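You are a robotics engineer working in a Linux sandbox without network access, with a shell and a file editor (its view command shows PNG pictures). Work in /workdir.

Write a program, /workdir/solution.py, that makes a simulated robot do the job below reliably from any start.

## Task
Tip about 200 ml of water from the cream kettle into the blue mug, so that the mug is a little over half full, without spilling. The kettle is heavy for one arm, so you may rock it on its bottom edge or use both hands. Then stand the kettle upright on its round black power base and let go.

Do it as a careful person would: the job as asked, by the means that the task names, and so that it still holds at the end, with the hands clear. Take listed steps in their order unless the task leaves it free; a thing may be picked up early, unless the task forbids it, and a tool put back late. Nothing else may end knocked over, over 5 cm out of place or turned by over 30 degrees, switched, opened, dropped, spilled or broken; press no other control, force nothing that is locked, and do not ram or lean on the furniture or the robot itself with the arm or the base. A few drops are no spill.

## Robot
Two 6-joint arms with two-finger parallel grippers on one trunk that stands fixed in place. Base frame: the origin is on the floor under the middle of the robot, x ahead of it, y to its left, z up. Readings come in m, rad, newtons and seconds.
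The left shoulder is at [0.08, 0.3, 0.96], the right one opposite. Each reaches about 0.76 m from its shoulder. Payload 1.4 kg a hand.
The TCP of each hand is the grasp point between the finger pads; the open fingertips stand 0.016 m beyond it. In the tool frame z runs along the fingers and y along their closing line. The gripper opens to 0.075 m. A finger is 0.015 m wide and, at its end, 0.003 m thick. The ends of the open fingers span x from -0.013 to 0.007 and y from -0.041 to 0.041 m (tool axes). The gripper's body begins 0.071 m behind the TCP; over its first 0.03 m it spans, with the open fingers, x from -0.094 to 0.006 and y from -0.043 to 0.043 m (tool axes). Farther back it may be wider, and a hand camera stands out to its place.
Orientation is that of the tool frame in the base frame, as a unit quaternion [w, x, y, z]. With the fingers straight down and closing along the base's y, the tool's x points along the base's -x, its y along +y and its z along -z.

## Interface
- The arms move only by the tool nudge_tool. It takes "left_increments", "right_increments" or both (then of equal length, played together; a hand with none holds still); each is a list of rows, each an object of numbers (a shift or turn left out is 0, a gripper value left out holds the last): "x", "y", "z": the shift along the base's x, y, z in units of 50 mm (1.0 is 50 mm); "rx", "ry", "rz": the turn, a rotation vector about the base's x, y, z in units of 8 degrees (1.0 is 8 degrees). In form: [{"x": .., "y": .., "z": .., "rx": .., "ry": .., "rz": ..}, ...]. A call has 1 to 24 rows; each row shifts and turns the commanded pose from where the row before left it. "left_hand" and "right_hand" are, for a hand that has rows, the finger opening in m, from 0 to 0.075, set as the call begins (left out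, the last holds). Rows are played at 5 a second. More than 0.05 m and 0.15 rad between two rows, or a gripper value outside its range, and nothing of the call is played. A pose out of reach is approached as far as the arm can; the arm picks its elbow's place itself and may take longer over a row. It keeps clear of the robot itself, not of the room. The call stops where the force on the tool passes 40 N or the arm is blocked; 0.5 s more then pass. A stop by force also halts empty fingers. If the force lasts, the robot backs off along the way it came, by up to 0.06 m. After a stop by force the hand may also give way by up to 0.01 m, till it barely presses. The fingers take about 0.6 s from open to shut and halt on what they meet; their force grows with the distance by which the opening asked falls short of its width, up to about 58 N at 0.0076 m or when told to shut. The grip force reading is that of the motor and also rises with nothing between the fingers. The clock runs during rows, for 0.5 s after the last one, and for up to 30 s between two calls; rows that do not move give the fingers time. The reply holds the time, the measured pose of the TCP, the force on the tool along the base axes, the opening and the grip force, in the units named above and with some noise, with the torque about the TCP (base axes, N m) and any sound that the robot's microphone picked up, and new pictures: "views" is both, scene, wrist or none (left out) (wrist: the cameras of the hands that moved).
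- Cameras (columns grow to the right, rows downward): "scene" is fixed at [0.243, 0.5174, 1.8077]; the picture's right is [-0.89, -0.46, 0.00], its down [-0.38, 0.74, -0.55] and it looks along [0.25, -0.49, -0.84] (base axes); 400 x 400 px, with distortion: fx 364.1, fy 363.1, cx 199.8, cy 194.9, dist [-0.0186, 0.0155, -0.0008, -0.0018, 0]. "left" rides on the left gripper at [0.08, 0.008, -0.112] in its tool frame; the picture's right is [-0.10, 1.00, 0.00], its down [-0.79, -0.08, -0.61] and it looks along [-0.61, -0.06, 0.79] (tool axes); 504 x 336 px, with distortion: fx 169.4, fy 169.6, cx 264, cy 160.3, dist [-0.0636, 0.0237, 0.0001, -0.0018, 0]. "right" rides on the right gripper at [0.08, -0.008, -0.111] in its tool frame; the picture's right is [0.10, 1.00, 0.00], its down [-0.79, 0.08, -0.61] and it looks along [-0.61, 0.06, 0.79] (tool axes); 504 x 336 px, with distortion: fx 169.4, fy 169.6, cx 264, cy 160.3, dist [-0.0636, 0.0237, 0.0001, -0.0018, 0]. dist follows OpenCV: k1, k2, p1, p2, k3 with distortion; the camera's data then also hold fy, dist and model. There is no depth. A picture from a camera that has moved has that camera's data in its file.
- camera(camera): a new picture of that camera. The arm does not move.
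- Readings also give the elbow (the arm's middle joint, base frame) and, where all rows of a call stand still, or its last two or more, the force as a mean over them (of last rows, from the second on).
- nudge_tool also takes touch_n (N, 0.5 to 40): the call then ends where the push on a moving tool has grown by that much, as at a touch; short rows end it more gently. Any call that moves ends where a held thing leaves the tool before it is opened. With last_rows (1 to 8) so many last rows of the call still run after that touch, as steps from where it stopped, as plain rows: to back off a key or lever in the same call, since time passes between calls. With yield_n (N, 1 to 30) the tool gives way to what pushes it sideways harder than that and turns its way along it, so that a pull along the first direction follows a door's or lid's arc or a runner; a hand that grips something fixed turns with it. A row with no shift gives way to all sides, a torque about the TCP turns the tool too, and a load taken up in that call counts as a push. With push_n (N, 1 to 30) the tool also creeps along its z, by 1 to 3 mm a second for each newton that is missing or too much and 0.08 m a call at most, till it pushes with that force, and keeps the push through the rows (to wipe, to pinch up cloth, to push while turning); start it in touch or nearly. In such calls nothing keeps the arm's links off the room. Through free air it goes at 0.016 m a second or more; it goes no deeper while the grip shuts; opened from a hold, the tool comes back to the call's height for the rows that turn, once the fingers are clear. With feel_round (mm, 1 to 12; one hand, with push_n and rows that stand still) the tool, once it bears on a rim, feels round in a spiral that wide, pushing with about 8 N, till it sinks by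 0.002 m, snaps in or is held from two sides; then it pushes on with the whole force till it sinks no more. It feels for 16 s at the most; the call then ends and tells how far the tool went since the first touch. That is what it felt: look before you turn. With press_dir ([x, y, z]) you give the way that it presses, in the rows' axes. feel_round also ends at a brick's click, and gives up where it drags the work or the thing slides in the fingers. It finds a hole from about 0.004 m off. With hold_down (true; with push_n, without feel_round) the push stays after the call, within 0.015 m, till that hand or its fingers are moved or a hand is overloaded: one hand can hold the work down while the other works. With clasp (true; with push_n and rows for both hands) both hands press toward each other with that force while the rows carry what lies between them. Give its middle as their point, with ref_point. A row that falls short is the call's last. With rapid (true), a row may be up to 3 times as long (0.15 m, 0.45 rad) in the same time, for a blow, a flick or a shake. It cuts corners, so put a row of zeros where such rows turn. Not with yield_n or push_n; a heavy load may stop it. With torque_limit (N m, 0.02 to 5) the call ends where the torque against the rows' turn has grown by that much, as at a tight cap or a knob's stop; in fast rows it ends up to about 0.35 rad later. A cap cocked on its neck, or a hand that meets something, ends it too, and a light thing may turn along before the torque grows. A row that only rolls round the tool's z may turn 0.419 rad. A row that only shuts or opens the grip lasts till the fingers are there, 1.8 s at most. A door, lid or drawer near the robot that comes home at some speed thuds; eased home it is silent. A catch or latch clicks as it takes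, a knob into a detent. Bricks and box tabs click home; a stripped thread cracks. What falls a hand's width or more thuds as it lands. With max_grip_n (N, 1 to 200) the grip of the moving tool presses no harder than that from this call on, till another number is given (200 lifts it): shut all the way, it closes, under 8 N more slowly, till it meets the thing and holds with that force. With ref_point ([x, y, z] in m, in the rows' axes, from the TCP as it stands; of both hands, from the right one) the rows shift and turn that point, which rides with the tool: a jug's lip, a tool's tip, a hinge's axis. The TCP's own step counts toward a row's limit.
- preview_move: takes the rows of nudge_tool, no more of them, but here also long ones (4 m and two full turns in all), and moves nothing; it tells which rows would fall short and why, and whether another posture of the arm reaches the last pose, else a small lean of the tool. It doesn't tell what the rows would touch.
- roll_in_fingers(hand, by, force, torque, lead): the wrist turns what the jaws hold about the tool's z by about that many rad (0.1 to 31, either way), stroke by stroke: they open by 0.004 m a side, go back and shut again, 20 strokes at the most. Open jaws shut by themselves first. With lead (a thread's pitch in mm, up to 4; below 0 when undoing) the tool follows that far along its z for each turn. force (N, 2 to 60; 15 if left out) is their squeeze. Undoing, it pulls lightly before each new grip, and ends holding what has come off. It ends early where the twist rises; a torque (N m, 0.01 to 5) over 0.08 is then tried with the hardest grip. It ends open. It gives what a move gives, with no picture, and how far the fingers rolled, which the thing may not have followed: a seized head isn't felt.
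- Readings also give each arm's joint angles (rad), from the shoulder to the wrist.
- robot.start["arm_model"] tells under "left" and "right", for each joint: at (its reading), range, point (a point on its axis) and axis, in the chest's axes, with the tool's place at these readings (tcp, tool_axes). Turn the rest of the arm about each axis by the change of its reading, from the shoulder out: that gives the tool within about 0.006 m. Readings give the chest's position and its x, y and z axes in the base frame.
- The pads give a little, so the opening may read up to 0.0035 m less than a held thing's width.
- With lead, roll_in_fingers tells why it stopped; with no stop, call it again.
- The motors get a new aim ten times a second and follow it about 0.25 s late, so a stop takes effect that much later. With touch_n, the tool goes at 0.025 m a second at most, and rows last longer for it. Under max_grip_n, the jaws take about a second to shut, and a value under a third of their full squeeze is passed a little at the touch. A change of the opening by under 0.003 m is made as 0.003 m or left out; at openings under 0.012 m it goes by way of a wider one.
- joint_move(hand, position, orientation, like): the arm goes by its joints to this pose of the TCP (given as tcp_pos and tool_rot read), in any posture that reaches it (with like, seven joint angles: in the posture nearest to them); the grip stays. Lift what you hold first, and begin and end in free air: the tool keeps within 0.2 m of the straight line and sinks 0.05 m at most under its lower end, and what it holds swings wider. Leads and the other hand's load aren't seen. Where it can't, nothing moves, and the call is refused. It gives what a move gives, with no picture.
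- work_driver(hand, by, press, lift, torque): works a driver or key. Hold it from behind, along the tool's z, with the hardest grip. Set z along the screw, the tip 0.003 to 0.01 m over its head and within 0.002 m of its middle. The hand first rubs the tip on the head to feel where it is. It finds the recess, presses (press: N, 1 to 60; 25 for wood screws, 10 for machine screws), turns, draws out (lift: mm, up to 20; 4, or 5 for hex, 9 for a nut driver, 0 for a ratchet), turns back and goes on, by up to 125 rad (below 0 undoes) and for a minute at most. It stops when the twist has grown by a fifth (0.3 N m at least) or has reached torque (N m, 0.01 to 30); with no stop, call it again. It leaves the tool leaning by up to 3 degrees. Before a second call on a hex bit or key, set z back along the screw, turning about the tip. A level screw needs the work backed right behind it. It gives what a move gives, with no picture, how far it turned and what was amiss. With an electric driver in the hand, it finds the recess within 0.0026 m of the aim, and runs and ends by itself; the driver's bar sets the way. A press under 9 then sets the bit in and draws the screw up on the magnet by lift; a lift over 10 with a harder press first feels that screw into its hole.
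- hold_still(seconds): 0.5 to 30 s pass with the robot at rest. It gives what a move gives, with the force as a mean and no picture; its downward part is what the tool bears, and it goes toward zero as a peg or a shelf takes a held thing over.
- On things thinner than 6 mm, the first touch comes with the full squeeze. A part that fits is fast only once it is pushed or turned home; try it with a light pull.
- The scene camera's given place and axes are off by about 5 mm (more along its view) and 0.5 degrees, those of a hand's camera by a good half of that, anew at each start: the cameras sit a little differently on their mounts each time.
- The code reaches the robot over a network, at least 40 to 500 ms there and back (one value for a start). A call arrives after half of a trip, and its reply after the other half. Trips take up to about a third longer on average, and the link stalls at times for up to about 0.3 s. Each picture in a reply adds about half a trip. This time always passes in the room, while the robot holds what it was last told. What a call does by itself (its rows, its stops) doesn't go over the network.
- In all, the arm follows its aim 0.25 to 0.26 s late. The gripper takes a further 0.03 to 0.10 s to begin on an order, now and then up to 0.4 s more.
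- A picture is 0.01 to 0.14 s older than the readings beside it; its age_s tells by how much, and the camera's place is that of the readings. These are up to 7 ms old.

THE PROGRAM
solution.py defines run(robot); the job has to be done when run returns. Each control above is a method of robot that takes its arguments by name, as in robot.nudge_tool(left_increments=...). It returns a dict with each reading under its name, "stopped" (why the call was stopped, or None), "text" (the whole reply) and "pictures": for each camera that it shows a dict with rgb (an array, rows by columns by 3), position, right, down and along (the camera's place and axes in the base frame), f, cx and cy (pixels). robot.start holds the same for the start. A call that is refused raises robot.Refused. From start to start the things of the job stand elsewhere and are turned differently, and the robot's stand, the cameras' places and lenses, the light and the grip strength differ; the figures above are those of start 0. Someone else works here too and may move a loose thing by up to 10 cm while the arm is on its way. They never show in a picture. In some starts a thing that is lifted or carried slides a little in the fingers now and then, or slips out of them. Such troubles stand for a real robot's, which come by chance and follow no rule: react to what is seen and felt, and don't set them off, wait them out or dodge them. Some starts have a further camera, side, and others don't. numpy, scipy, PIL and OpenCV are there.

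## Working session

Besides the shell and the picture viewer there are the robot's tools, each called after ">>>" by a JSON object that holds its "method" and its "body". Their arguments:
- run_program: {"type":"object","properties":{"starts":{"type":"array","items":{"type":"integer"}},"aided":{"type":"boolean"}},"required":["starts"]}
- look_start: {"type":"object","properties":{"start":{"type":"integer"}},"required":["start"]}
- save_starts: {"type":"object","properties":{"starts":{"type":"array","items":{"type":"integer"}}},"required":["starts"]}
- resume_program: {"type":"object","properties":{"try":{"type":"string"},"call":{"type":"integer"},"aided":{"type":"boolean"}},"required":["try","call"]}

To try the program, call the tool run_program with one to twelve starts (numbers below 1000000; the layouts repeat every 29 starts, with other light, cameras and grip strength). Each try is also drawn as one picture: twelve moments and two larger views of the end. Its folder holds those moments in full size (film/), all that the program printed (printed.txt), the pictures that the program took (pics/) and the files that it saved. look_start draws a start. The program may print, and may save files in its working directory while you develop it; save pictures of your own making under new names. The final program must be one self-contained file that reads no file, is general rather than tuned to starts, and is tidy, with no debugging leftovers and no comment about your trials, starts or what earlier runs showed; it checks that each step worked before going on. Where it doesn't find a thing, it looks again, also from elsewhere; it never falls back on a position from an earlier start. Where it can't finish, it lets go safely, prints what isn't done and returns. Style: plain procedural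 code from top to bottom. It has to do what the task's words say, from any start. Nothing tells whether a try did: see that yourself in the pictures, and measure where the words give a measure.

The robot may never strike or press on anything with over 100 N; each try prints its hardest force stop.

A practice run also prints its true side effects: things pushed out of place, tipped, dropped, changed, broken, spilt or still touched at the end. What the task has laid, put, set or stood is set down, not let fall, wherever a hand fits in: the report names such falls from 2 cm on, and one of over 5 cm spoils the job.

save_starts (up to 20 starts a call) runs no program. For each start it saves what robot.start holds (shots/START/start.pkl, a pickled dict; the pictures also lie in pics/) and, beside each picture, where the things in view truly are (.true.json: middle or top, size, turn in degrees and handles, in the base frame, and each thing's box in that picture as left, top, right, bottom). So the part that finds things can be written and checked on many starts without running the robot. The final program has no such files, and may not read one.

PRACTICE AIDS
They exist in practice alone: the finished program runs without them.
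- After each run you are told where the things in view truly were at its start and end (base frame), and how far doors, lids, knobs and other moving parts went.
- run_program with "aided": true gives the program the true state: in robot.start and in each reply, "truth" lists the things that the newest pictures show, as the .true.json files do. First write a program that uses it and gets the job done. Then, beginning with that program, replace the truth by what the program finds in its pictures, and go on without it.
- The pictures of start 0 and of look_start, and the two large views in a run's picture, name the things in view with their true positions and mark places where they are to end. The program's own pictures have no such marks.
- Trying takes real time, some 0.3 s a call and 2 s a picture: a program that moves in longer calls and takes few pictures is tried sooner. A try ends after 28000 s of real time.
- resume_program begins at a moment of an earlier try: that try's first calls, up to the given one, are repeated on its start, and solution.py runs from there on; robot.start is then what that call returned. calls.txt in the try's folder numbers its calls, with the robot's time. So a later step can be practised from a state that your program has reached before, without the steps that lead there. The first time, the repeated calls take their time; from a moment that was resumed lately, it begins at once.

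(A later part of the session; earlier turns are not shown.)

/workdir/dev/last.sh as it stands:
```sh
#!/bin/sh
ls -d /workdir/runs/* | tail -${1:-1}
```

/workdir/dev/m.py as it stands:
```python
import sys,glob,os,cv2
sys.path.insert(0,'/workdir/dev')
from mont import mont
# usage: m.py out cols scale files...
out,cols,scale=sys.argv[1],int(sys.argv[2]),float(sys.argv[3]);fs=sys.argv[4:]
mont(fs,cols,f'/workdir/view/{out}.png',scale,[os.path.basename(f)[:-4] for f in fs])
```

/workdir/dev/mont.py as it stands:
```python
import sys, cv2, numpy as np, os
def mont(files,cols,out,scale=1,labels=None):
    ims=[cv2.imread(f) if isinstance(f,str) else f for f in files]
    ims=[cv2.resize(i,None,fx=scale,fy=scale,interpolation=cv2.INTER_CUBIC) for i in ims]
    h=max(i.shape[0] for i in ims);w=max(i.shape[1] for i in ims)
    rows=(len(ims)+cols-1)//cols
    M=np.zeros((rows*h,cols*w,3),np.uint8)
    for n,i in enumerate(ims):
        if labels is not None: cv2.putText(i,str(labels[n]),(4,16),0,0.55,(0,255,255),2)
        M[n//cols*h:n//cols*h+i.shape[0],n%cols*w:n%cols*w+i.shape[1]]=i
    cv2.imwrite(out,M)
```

>>> {"method": "run_program", "body": {"starts": [4], "aided": true}}

```text
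start 4: the program ran to its end; ended at 32 s after 13 calls; force stops 0; side effects: none; picture: runs/012_start4/film.png
truly, at the start (base frame, m): kettle middle [0.794, 0.068, 0.974], turned -45.0 degrees; mug middle [0.499, -0.091, 0.907], turned -96.0 degrees; kettle base middle [0.772, 0.091, 0.871], turned -45.0 degrees; ukulele middle [0.779, -0.41, 0.894], turned -137.0 degrees; cleaning sponge middle [0.587, -0.007, 0.875]; plug middle [0.511, 0.61, 0.886], turned -45.0 degrees; tap head middle [0.585, 0.514, 1.009], turned to 0.0 degrees (shut 0.0, open 85.0); ukulele a string middle [0.757, -0.412, 0.929], slid to -0.0 (shut 0.0, open 0.003); ukulele e string middle [0.765, -0.404, 0.929], slid to -0.0 (shut 0.0, open 0.003); ukulele g string middle [0.782, -0.389, 0.929], slid to -0.0 (shut 0.0, open 0.003); picks drawer middle [0.748, -0.242, 0.66], slid to 0.0 (shut 0.0, open 0.35); bench tuner middle [0.82, -0.24, 0.87], turned -45.0 degrees; kettle switch middle [0.743, -0.017, 0.898], turned to 0.0 degrees (shut 0.0, open 14.0)
truly, at the end (base frame, m): kettle middle [0.794, 0.068, 0.974], turned -45.0 degrees; mug middle [0.5, -0.092, 0.907], turned -94.0 degrees; kettle base middle [0.772, 0.091, 0.871], turned -45.0 degrees; kettle lid middle [0.775, 0.088, 1.075], turned to -0.0 degrees (shut 0.0, open 82.0); kettle switch middle [0.743, -0.017, 0.898], turned to 0.0 degrees (shut 0.0, open 14.0); cleaning sponge middle [0.587, -0.007, 0.875]; metronome rod middle [0.863, -0.169, 0.99], turned to -0.0 degrees (shut -30.0, open 30.0); tap head middle [0.585, 0.514, 1.009], turned to 0.0 degrees (shut 0.0, open 85.0); metronome run knob middle [0.829, -0.161, 0.896], turned to 0.0 degrees (shut 0.0, open 90.0); metronome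 middle [0.889, -0.143, 0.965], turned -45.0 degrees; metronome tempo knob middle [0.871, -0.204, 0.896], turned to 135.0 degrees (shut 0.0, open 270.0); string packet middle [0.916, 0.166, 1.304], turned -45.0 degrees; string packet middle [0.916, 0.166, 1.312], turned -46.0 degrees; mug middle [0.997, 0.078, 0.907], turned 15.0 degrees; string packet middle [0.916, 0.166, 1.32], turned -47.0 degrees; bench tuner middle [0.82, -0.24, 0.87], turned -45.0 degrees
truly, parts that move: tap head turns from 0 (shut) to 85 (open) degrees: 0 at the start, 0 to 0 on the way, 0 at the end; ukulele a string slides from 0 (shut) to 3 (open) mm: -0 at the start, -0 to -0 on the way, -0 at the end; ukulele e string slides from 0 (shut) to 3 (open) mm: -0 at the start, -0 to -0 on the way, -0 at the end; ukulele g string slides from 0 (shut) to 3 (open) mm: -0 at the start, -0 to -0 on the way, -0 at the end; picks drawer slides from 0 (shut) to 350 (open) mm: 0 at the start, 0 to 0 on the way, 0 at the end; kettle switch turns from 0 (shut) to 14 (open) degrees: 0 at the start, 0 to 0 on the way, 0 at the end; kettle lid turns from 0 (shut) to 82 (open) degrees: -0 at the start, -0 to -0 on the way, -0 at the end; ukulele c string slides from 0 (shut) to 3 (open) mm: -0 at the start, -0 to -0 on the way, -0 at the end
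        l p=[0.586 0.171 1.144] ypr=[-15 39 0] lag=[14 -11 6] dq=[-0.9 1.3 -1.3 -0.9 1.0 -1.0] F=[1 1 1] M=[0.0 0.1 -0.1] w=75.0 | K[0.794 0.068 0.974] y-45 t0 z0.876 B[0.772 0.091 0.871] y-45
        l p=[0.645 0.130 1.118] ypr=[-15 23 0] lag=[15 -10 12] dq=[-0.6 6.3 -12.3 4.8 0.4 -0.6] F=[-3 1 -2] M=[0.1 0.1 0.0] w=75.0 | K[0.794 0.068 0.974] y-45 t0 z0.876 B[0.772 0.091 0.871] y-45
        l p=[0.649 0.129 1.182] ypr=[-14 21 90] lag=[11 -9 18] dq=[-0.1 6.0 -13.5 6.7 -1.0 0.3] F=[11 -5 6] M=[-0.0 0.1 0.0] w=75.0 | K[0.794 0.068 0.974] y-45 t0 z0.876 B[0.772 0.091 0.871] y-45
        l p=[0.683 0.116 1.169] ypr=[-14 9 110] lag=[17 -6 1] dq=[0.4 5.0 -9.0 4.7 -1.3 0.4] F=[0 -1 3] M=[0.0 0.1 0.1] w=75.0 | K[0.794 0.068 0.974] y-45 t0 z0.876 B[0.772 0.091 0.871] y-45
        l p=[0.627 0.167 0.984] ypr=[-15 27 0] lag=[13 -7 16] dq=[-0.4 1.8 -5.0 1.5 0.2 -0.5] F=[6 -1 0] M=[0.1 -0.0 0.0] w=75.0 | K[0.794 0.068 0.974] y-45 t0 z0.876 B[0.772 0.091 0.871] y-45
        l p=[0.626 0.206 0.923] ypr=[-15 36 -0] lag=[14 -6 7] dq=[-0.6 2.4 -5.1 1.9 0.5 -0.3] F=[-4 0 -0] M=[-0.0 0.1 0.1] w=75.0 | K[0.794 0.068 0.974] y-45 t0 z0.876 B[0.772 0.091 0.871] y-45
        r p=[0.597 -0.054 1.038] ypr=[34 35 -0] lag=[3 4 22] dq=[0.1 3.3 -10.7 8.0 0.4 -0.4] F=[-6 -2 -1] M=[-0.0 0.1 -0.1] w=75.0 | K[0.794 0.068 0.974] y-45 t0 z0.876 B[0.772 0.091 0.871] y-45
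        r p=[0.684 -0.006 1.010] ypr=[29 16 -1] lag=[-4 6 -10] dq=[0.6 2.1 -5.1 7.0 -0.0 1.0] F=[-3 -2 6] M=[-0.4 0.4 0.1] w=75.0 | K[0.794 0.068 0.974] y-45 t0 z0.876 B[0.772 0.091 0.871] y-45
        r p=[0.680 0.019 1.075] ypr=[30 15 0] lag=[0 1 25] dq=[0.2 9.0 -23.7 15.1 -0.4 0.1] F=[-10 -5 -4] M=[0.0 -0.1 0.0] w=75.0 | K[0.794 0.068 0.974] y-45 t0 z0.876 B[0.772 0.091 0.871] y-45
```

```bash
cd /workdir; R=$(dev/last.sh); P=$R/pics; python3 dev/m.py a 3 1.3 $(ls $P/*_left.png $P/*_right.png | grep -v 000_)
```

```text
(no output)
```

View /workdir/view/a.png

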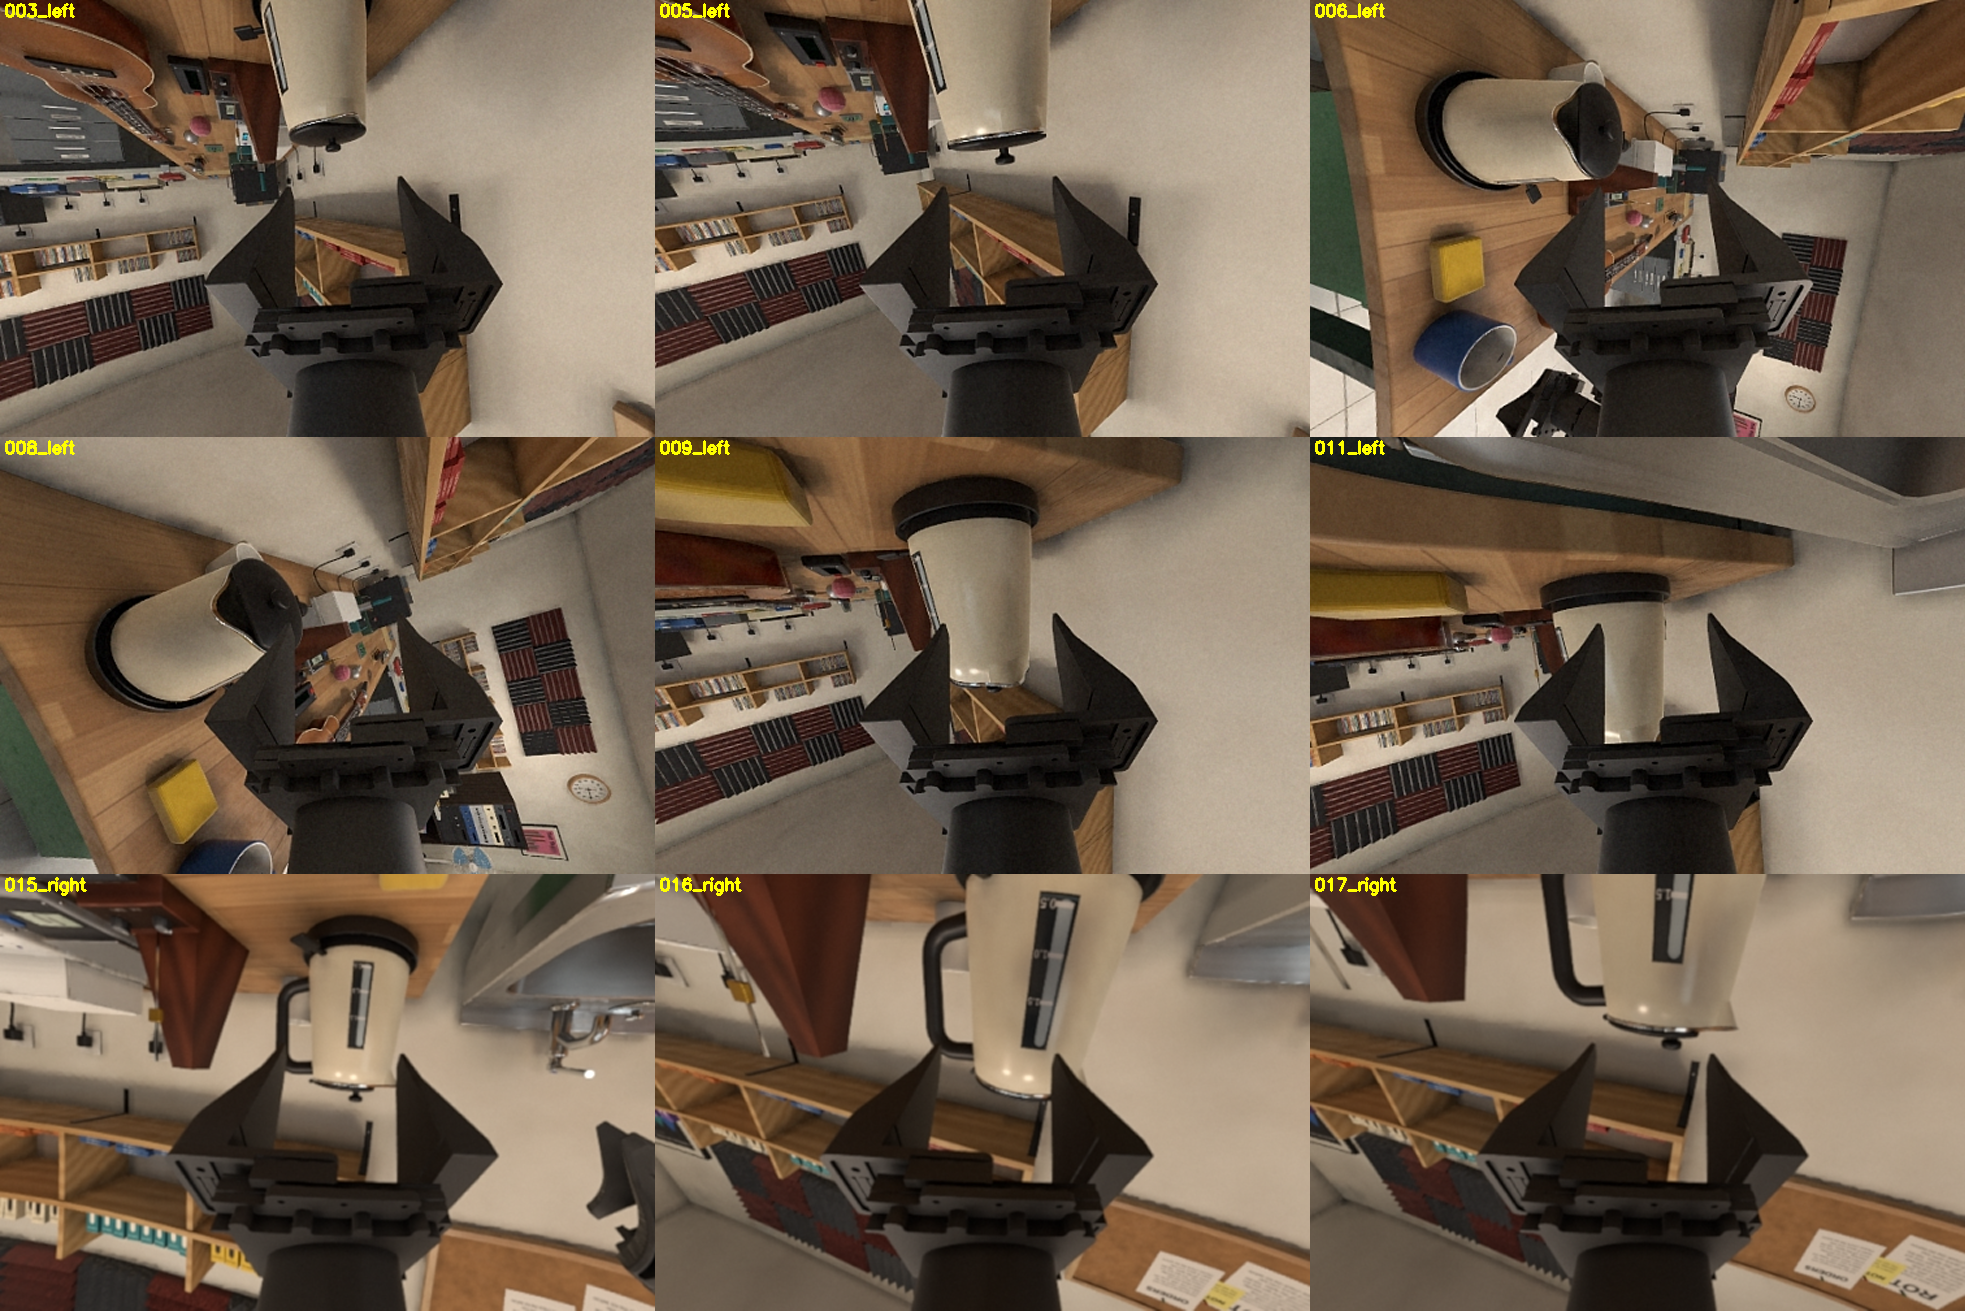

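```bash
cd /workdir; ls; ls dev runs view | head -100; cat dev/lib.py
```

```text
dev
pics
runs
shots
solution.py
start0
view
dev:
e1.py
e2.py
e3.py
e4.py
e5.py
e6.py
kin.py
last.sh
lib.py
m.py
map.py
mk.sh
mont.py
shots.py
tab.py

runs:
003_start23
004_start23
005_start23
006_start23
007_start23
008_start23
009_start23
010_start23
011_start23
012_start4

view:
a.png
k.png
sc0.png
sc1.png
sc2.png
side.png
import numpy as np, cv2, pickle
from scipy.spatial.transform import Rotation as Rot
np.set_printoptions(precision=4,suppress=True,linewidth=160)
SY={'left':0.3,'right':-0.3}
def rv(v): return Rot.from_rotvec(v).as_matrix()
def Rx(a): return rv([a,0,0])
def Ry(a): return rv([0,a,0])
def Rz(a): return rv([0,0,a])
def logR(R): return Rot.from_matrix(R).as_rotvec()
def q2R(q): return Rot.from_quat([q[1],q[2],q[3],q[0]]).as_matrix()
def R2q(R):
    q=Rot.from_matrix(R).as_quat(); return [float(q[3]),float(q[0]),float(q[1]),float(q[2])]
FWD=np.array([[0,0,1.],[0,1,0],[-1,0,0]])
D=np.pi/180
def ori(yaw,pitch,roll=0):
    "yaw about z, pitch down, roll about finger direction (rad)"
    return Rz(yaw)@Ry(pitch)@Rx(roll)@FWD
L1,L2,L3=0.264,np.hypot(0.2451,0.06),0.074
BEND=np.arctan2(0.06,0.2451)
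def ik(side,p,R):
    "returns (yaw, shoulder, elbow, wpitch, wyaw, roll), margin of reach"
    W=np.array(p)-R@[0.044,0,0.1663]-[0.06,SY[side],0.96]
    a=np.arctan2(W[1],W[0]); M=Rz(-a)@R@FWD.T
    z=M[:,0]; wy=np.arcsin(np.clip(z[1],-1,1)); pit=np.arctan2(-z[2],z[0])
    N=(Ry(pit)@Rz(wy)).T@M; roll=np.arctan2(N[2,1],N[1,1])
    u=np.hypot(W[0],W[1])-0.02-L3*np.cos(pit); w=W[2]+L3*np.sin(pit)
    d=np.hypot(u,w); margin=L1+L2-d
    c=np.clip((d*d-L1*L1-L2*L2)/(2*L1*L2),-1,1); e=np.arccos(c)
    sh=np.arctan2(u,w)-np.arctan2(L2*np.sin(e),L1+L2*np.cos(e))
    el=e+BEND; wp=pit+np.pi/2-sh-el
    return np.array([a,sh,el,wp,wy,roll]),margin
def fk(side,q):
    a,sh,el,wp,wy,roll=q
    p=np.array([0.02,0,0])+L1*np.array([np.sin(sh),0,np.cos(sh)])
    E=p.copy()
    p=p+L2*np.array([np.sin(sh+el-BEND),0,np.cos(sh+el-BEND)])
    pit=sh+el+wp-np.pi/2
    p=p+L3*np.array([np.cos(pit),0,-np.sin(pit)])
    R=Rz(a)@Ry(pit)@Rz(wy)@Rx(roll)@FWD
    return Rz(a)@p+[0.06,SY[side],0.96]+R@[0.044,0,0.1663],R
def qread(r,side):
    j=r[side+'_joint angles']
    if side=='left': return np.array([-j[0],j[1],j[3],j[4],j[5]-np.pi/2,-j[6]])
    return np.array([j[0],j[1],j[3],j[4],np.pi/2-j[5],j[6]])
def pose(r,side): return np.array(r[side+'_tcp_pos']),q2R(r[side+'_tool_rot'])
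def ypr(R):
    M=R@FWD.T; return Rot.from_matrix(M).as_euler('ZYX')/D
class Bot:
    def __init__(s,robot):
        s.robot=robot; s.r=robot.start
        s.cmd={h:pose(s.r,h) for h in SY}; s.n=0
    def show(s,h,tag=''):
        r=s.r;p,R=pose(r,h);c=s.cmd[h]
        print(f"{tag:10s} t={r['clock']:.1f} {h[0]} p={p} ypr={np.round(ypr(R),1)} err={np.round((p-c[0])*1000,1)} rot={np.round(logR(R@c[1].T)/D,1)} F={r[h+'_force']} M={r[h+'_moment']} w={r[h+'_grip_width']} g={r[h+'_gripper_force']} q={np.round(qread(r,h)/D,1)} {'STOPPED' if r['stopped'] else ''}")
    def rows(s,h,poses):
        out=[];p0,R0=s.cmd[h]
        for p,R in poses:
            d=(np.array(p)-p0)/0.05;w=logR(R@R0.T)/(8*D)
            out.append(dict(zip(('x','y','z','rx','ry','rz'),map(float,np.r_[d,w]))));p0,R0=np.array(p),R
        return out
    def play(s,paths,grip=None,**kw):
        n=len(next(iter(paths.values())))
        for i in range(0,n,24):
            a=dict(kw)
            if i+24<n: a.pop('views',None)
            for h,P in paths.items():
                a[h+'_increments']=s.rows(h,P[i:i+24])
                if grip and h in grip: a[h+'_hand']=grip[h]
            s.r=s.robot.nudge_tool(**a)
            for h,P in paths.items(): s.cmd[h]=(np.array(P[i:i+24][-1][0]),P[i:i+24][-1][1])
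            if s.r['stopped']:
                print('STOP',s.r['stopped'])
                for h in paths: s.cmd[h]=pose(s.r,h)
                break
        return s.r
    def line(s,h,p,R=None,step=0.03,rstep=0.1,n=None):
        p0,R0=s.cmd[h]; R=R0 if R is None else R; p=np.array(p,float)
        w=logR(R@R0.T)
        n=n or max(1,int(np.ceil(max(np.linalg.norm(p-p0)/step,np.linalg.norm(w)/rstep))))
        return [(p0+(p-p0)*k/n,rv(w*k/n)@R0) for k in range(1,n+1)]
    def move(s,h,p,R=None,step=0.03,rstep=0.1,grip=None,hold=0,**kw):
        P=s.line(h,p,R,step,rstep);P+= [P[-1]]*hold
        return s.play({h:P},{h:grip} if grip is not None else None,**kw)
    def by(s,h,d,**kw): return s.move(h,s.cmd[h][0]+d,**kw)
    def grip(s,h,w,n=5,**kw): return s.play({h:[s.cmd[h]]*n},{h:w},**kw)
    def pic(s,c):
        r=s.robot.camera(camera=c); return r['pictures'][c]
def truth(r):
    t=r['truth']; 
    if isinstance(t,dict): t=t['things']
    return {x['name']:x for x in t}
def kstate(r):
    T={x['name']:x for x in r['truth']}
    s=''
    k=T.get('kettle')
    if k: s+=f"   K c={k['centre']} yaw={k['yaw']} tilt={k['tilt']} z={k['foot_top_z']} h={k['handles'][0]}"
    b=T.get('kettle base')
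    if b: s+=f" B={b['centre'][:2]}"
    for n in('kettle lid','kettle switch'):
        if n in T: s+=f" {n[7:]}={T[n]['now']}"
    extra={a:v for a,v in (k or {}).items() if a not in('name','centre','size','yaw','tilt','foot_top_z','handles')}
    print(s,extra or '')
def jac(side,q):
    p0,R0=fk(side,q);J=np.zeros((6,6))
    for i in range(6):
        d=np.zeros(6);d[i]=1e-5;p,R=fk(side,q+d);J[:3,i]=(p-p0)/1e-5;J[3:,i]=logR(R@R0.T)/1e-5
    return J
KP=np.array([80,80,80,28,10,11.])
def loaded(h,p,R,F,at,extra=0):
    q,_=ik(h,p,R);F=np.array(F,float)
    return fk(h,q+jac(h,q).T@np.r_[F,np.cross(np.array(at)-p,F)]/KP+extra)
LOG=[]
_show=Bot.show
def show(s,h,tag=''):
    _show(s,h,tag); LOG.append((tag,h,s.cmd[h],{k:v for k,v in s.r.items() if k!='pictures'})); pickle.dump(LOG,open('log.pkl','wb'))
Bot.show=show
def kpose(r):
    "true axis foot point and orientation from the aid (rough)"
    T=truth(r);k=T['kettle'];return k
def dq(b,h):
    return (ik(h,*b.cmd[h])[0]-qread(b.r,h))
def brief(b,h,tag=''):
    r=b.r;p,R=pose(r,h);c=b.cmd[h];T=truth(r) if 'truth' in r else {}
    LOG.append((tag,h,c,{k:v for k,v in r.items() if k!='pictures'})); pickle.dump(LOG,open('log.pkl','wb'))
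    f=lambda v,n=1:'['+' '.join(f'{x:.{n}f}' for x in v)+']'
    s=f"{tag:7s} {h[0]} p={f(p,3)} ypr={f(ypr(R),0)} lag={f((c[0]-p)*1000,0)} dq={f(dq(b,h)/D)} F={f(r[h+'_force'],0)} M={f(r[h+'_moment'])} w={r[h+'_grip_width']*1000:.1f}"
    k=T.get('kettle')
    if k: s+=f" | K{f(k['centre'],3)} y{k['yaw']:.0f} t{k['tilt']} z{k['foot_top_z'][0]}"
    k=T.get('kettle base')
    if k: s+=f" B{f(k['centre'],3)} y{k['yaw']:.0f}"
    k=T.get('kettle lid')
    if k and abs(k['now'])>0.5: s+=f" lid{k['now']}"
    print(s+(' STOP' if r['stopped'] else ''))
def project(c,P):
    P=np.asarray(P,float)-c['position'];z=P@c['along'];x=P@c['right']/z;y=P@c['down']/z
    k1,k2,p1,p2,k3=c.get('dist',[0]*5);r2=x*x+y*y;k=1+r2*(k1+r2*(k2+r2*k3))
    u=x*k+2*p1*x*y+p2*(r2+2*x*x);v=y*k+p1*(r2+2*y*y)+2*p2*x*y
    return np.stack([c['f']*u+c['cx'],c.get('fy',c['f'])*v+c['cy']],-1)
```

```bash
cd /workdir; cat dev/e6.py; cat dev/shots.py; cat dev/mk.sh dev/last.sh dev/m.py; cat shots/0/*scene*.true.json 2>/dev/null | head -c 3000; ls shots/0 shots/0/pics
```

```text
def run(robot):
    b=Bot(robot); h='left'
    T=truth(robot.start); C=np.array(T['kettle base']['centre']);C[2]=0.876
    b.by(h,[0,0,0.15])
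    b.move(h,[0.45,0.25,1.15],ori(-15*D,50*D))
    b.move(h,[0.60,0.16,1.15],ori(-15*D,38*D),views='wrist');brief(b,h)
    b.move(h,[0.66,0.12,1.13],ori(-15*D,22*D),views='wrist');brief(b,h)
    b.move(h,[0.66,0.12,1.20],ori(-15*D,20*D,90*D),views='wrist');brief(b,h)
    b.move(h,[0.70,0.11,1.17],ori(-15*D,10*D,110*D),views='wrist');brief(b,h)
    b.move(h,[0.64,0.16,1.0],ori(-15*D,25*D,0*D),views='wrist');brief(b,h)
    b.move(h,[0.64,0.20,0.93],ori(-15*D,35*D,0*D),views='wrist');brief(b,h)
    b.move(h,[0.5,0.25,1.1],ori(-15*D,35*D,0*D))
    h='right'
    b.by(h,[0,0,0.15])
    b.move(h,[0.60,-0.05,1.06],ori(35*D,35*D),views='wrist');brief(b,h)
    b.move(h,[0.68,0.0,1.0],ori(30*D,20*D),views='wrist');brief(b,h)
    b.move(h,[0.68,0.02,1.1],ori(30*D,15*D),views='wrist');brief(b,h)
import pickle,json,glob,numpy as np
def load(s):
    d=pickle.load(open(f'/workdir/shots/{s}/start.pkl','rb'));T={}
    for f in glob.glob(f'/workdir/shots/{s}/pics/*.true.json'):
        for t in json.load(open(f))['things']:
            if t['name']=='mug' and t['centre'][0]>0.7: T['white mug']=t
            else: T[t['name']]=t
    return d,T
def loadpic(path):
    import cv2
    c=json.load(open(path+'.json'))
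    for k in('position','right','down','along'): c[k]=np.array(c[k])
    c['rgb']=cv2.imread(path+'.png')[...,::-1].copy();return c
def mugaxis(m):
    a=np.radians(m['yaw']);return np.array(m['centre'][:2])-0.019*np.array([np.cos(a),np.sin(a)])
#!/bin/sh
cat /workdir/dev/lib.py /workdir/dev/$1.py > /workdir/solution.py
#!/bin/sh
ls -d /workdir/runs/* | tail -${1:-1}
import sys,glob,os,cv2
sys.path.insert(0,'/workdir/dev')
from mont import mont
# usage: m.py out cols scale files...
out,cols,scale=sys.argv[1],int(sys.argv[2]),float(sys.argv[3]);fs=sys.argv[4:]
mont(fs,cols,f'/workdir/view/{out}.png',scale,[os.path.basename(f)[:-4] for f in fs])
shots/0:
pics
start.pkl

shots/0/pics:
000_left.json
000_left.png
000_left.true.json
000_right.json
000_right.png
000_right.true.json
000_scene.json
000_scene.png
000_scene.true.json
```

View /workdir/start0/pics/000_scene.png

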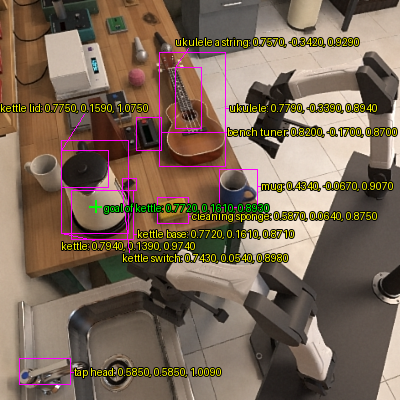

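```bash
cd /workdir; cat shots/0/pics/000_scene.true.json | head -c 5000; echo; ls runs/012_start4 runs/012_start4/pics; cat dev/mont.py
```

```text
{"time_s": 0.0, "things": [{"name": "kettle", "centre": [0.794, 0.139, 0.974], "size": [0.219, 0.156, 0.196], "yaw": -45.0, "tilt": 0, "foot_top_z": [0.876, 1.072], "handles": [[0.861, 0.073, 0.989]], "box": [61, 140, 128, 233]}, {"name": "mug", "centre": [0.434, -0.067, 0.907], "size": [0.116, 0.078, 0.095], "yaw": -178.0, "tilt": 0, "foot_top_z": [0.86, 0.955], "handles": [[0.38, -0.069, 0.915]], "box": [219, 169, 257, 207]}, {"name": "kettle base", "centre": [0.772, 0.161, 0.871], "size": [0.179, 0.179, 0.023], "yaw": -45.0, "tilt": 0, "foot_top_z": [0.86, 0.883], "box": [71, 190, 133, 239]}, {"name": "cleaning sponge", "centre": [0.587, 0.064, 0.875], "corners": [[0.54, 0.053, 0.882], [0.576, 0.017, 0.882], [0.633, 0.074, 0.878], [0.597, 0.11, 0.878]], "top_z": 0.89, "box": [157, 197, 188, 223]}, {"name": "ukulele", "centre": [0.779, -0.339, 0.894], "size": [0.19, 0.541, 0.068], "yaw": -137.0, "tilt": 0, "foot_top_z": [0.86, 0.928], "box": [159, 52, 225, 166]}, {"name": "tap head", "centre": [0.585, 0.585, 1.009], "handles": [[0.554, 0.554, 1.018]], "moves": "turns", "axis": [0.0, 0.0, 1.0], "pivot": [0.6, 0.6, 0.986], "now": 0.0, "shut_open": [0.0, 85.0], "box": [19, 358, 70, 384]}, {"name": "ukulele a string", "centre": [0.757, -0.342, 0.929], "handles": [[0.697, -0.279, 0.93]], "moves": "slides", "axis": [0.0, 0.0, -1.0], "now": -0.0, "shut_open": [0.0, 0.003], "box": [175, 67, 201, 128]}, {"name": "ukulele e string", "centre": [0.765, -0.334, 0.929], "handles": [[0.706, -0.271, 0.93]], "moves": "slides", "axis": [0.0, 0.0, -1.0], "now": -0.0, "shut_open": [0.0, 0.003]}, {"name": "kettle switch", "centre": [0.743, 0.054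, 0.898], "handles": [[0.742, 0.049, 0.902]], "moves": "turns", "axis": [0.97, -0.26, 0.0], "pivot": [0.753, 0.091, 0.898], "now": 0.0, "shut_open": [0.0, 14.0], "box": [122, 178, 136, 190]}, {"name": "picks drawer", "centre": [0.748, -0.171, 0.66], "handles": [[0.601, -0.318, 0.68]], "moves": "slides", "axis": [-0.71, -0.71, 0.0], "now": 0.0, "shut_open": [0.0, 0.35]}, {"name": "kettle lid", "centre": [0.775, 0.159, 1.075], "handles": [[0.763, 0.17, 1.098]], "moves": "turns", "axis": [0.71, 0.71, 0.0], "pivot": [0.816, 0.118, 1.075], "now": -0.0, "shut_open": [0.0, 82.0], "box": [61, 150, 108, 187]}, {"name": "bench tuner", "centre": [0.82, -0.17, 0.87], "size": [0.13, 0.06, 0.02], "yaw": -45.0, "tilt": 0, "foot_top_z": [0.86, 0.88], "box": [136, 117, 161, 150]}]}
runs/012_start4:
calls.txt
film
film.png
log.pkl
pics
printed.txt
solution.py

runs/012_start4/pics:
000_left.json
000_left.png
000_right.json
000_right.png
000_scene.json
000_scene.png
000_side.json
000_side.png
003_left.json
003_left.png
005_left.json
005_left.png
006_left.json
006_left.png
008_left.json
008_left.png
009_left.json
009_left.png
011_left.json
011_left.png
015_right.json
015_right.png
016_right.json
016_right.png
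017_right.json
017_right.png
import sys, cv2, numpy as np, os
def mont(files,cols,out,scale=1,labels=None):
    ims=[cv2.imread(f) if isinstance(f,str) else f for f in files]
    ims=[cv2.resize(i,None,fx=scale,fy=scale,interpolation=cv2.INTER_CUBIC) for i in ims]
    h=max(i.shape[0] for i in ims);w=max(i.shape[1] for i in ims)
    rows=(len(ims)+cols-1)//cols
    M=np.zeros((rows*h,cols*w,3),np.uint8)
    for n,i in enumerate(ims):
        if labels is not None: cv2.putText(i,str(labels[n]),(4,16),0,0.55,(0,255,255),2)
        M[n//cols*h:n//cols*h+i.shape[0],n%cols*w:n%cols*w+i.shape[1]]=i
    cv2.imwrite(out,M)
```

>>> {"method": "look_start", "body": {"start": 23}}

```text
clock: 0.0
left_tcp_pos: [0.3061, 0.3003, 1.0335]
left_tool_rot: [0.003, -0.002, 1.0, -0.004]
left_force: [0.4, 0.4, -0.5]
left_moment: [-0.01, -0.01, 0.04]
left_grip_width: 0.075
left_gripper_force: 0.1
left_joint angles: [-0.005, 0.082, 0.0, 1.525, 1.527, 1.564, -0.002]
left_elbow: [0.1021, 0.3001, 1.2232]
right_tcp_pos: [0.2369, -0.4633, 1.0347]
right_tool_rot: [0.0, 0.001, 1.0, -0.005]
right_force: [-0.1, 0.4, 0.1]
right_moment: [0.0, 0.0, -0.02]
right_grip_width: 0.075
right_gripper_force: 0.0
right_joint angles: [-0.632, 0.023, 0.0, 1.585, 1.527, 1.58, -0.628]
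right_elbow: [0.0809, -0.315, 1.2239]
chest position: [-0.0, -0.0001, 0.9601]
chest axes: [[1.0, 0.0, 0.0], [0.0, 1.0, 0.0], [0.0, 0.0, 1.0]]
pictures: runs/013_start23/pics/000_scene.png, runs/013_start23/pics/000_right.png, runs/013_start23/pics/000_left.png, runs/013_start23/pics/000_side.png
```

```bash
cd /workdir; python dev/m.py a 2 1.6 runs/013_start23/pics/000_scene.png runs/013_start23/pics/000_side.png shots/4/pics/000_scene.png shots/4/pics/000_side.png; python dev/m.py k 3 1.2 runs/012_start4/pics/0{03,05,06,08,09,11}_left.png runs/012_start4/pics/01[567]_right.png
```

```text
(no output)
```

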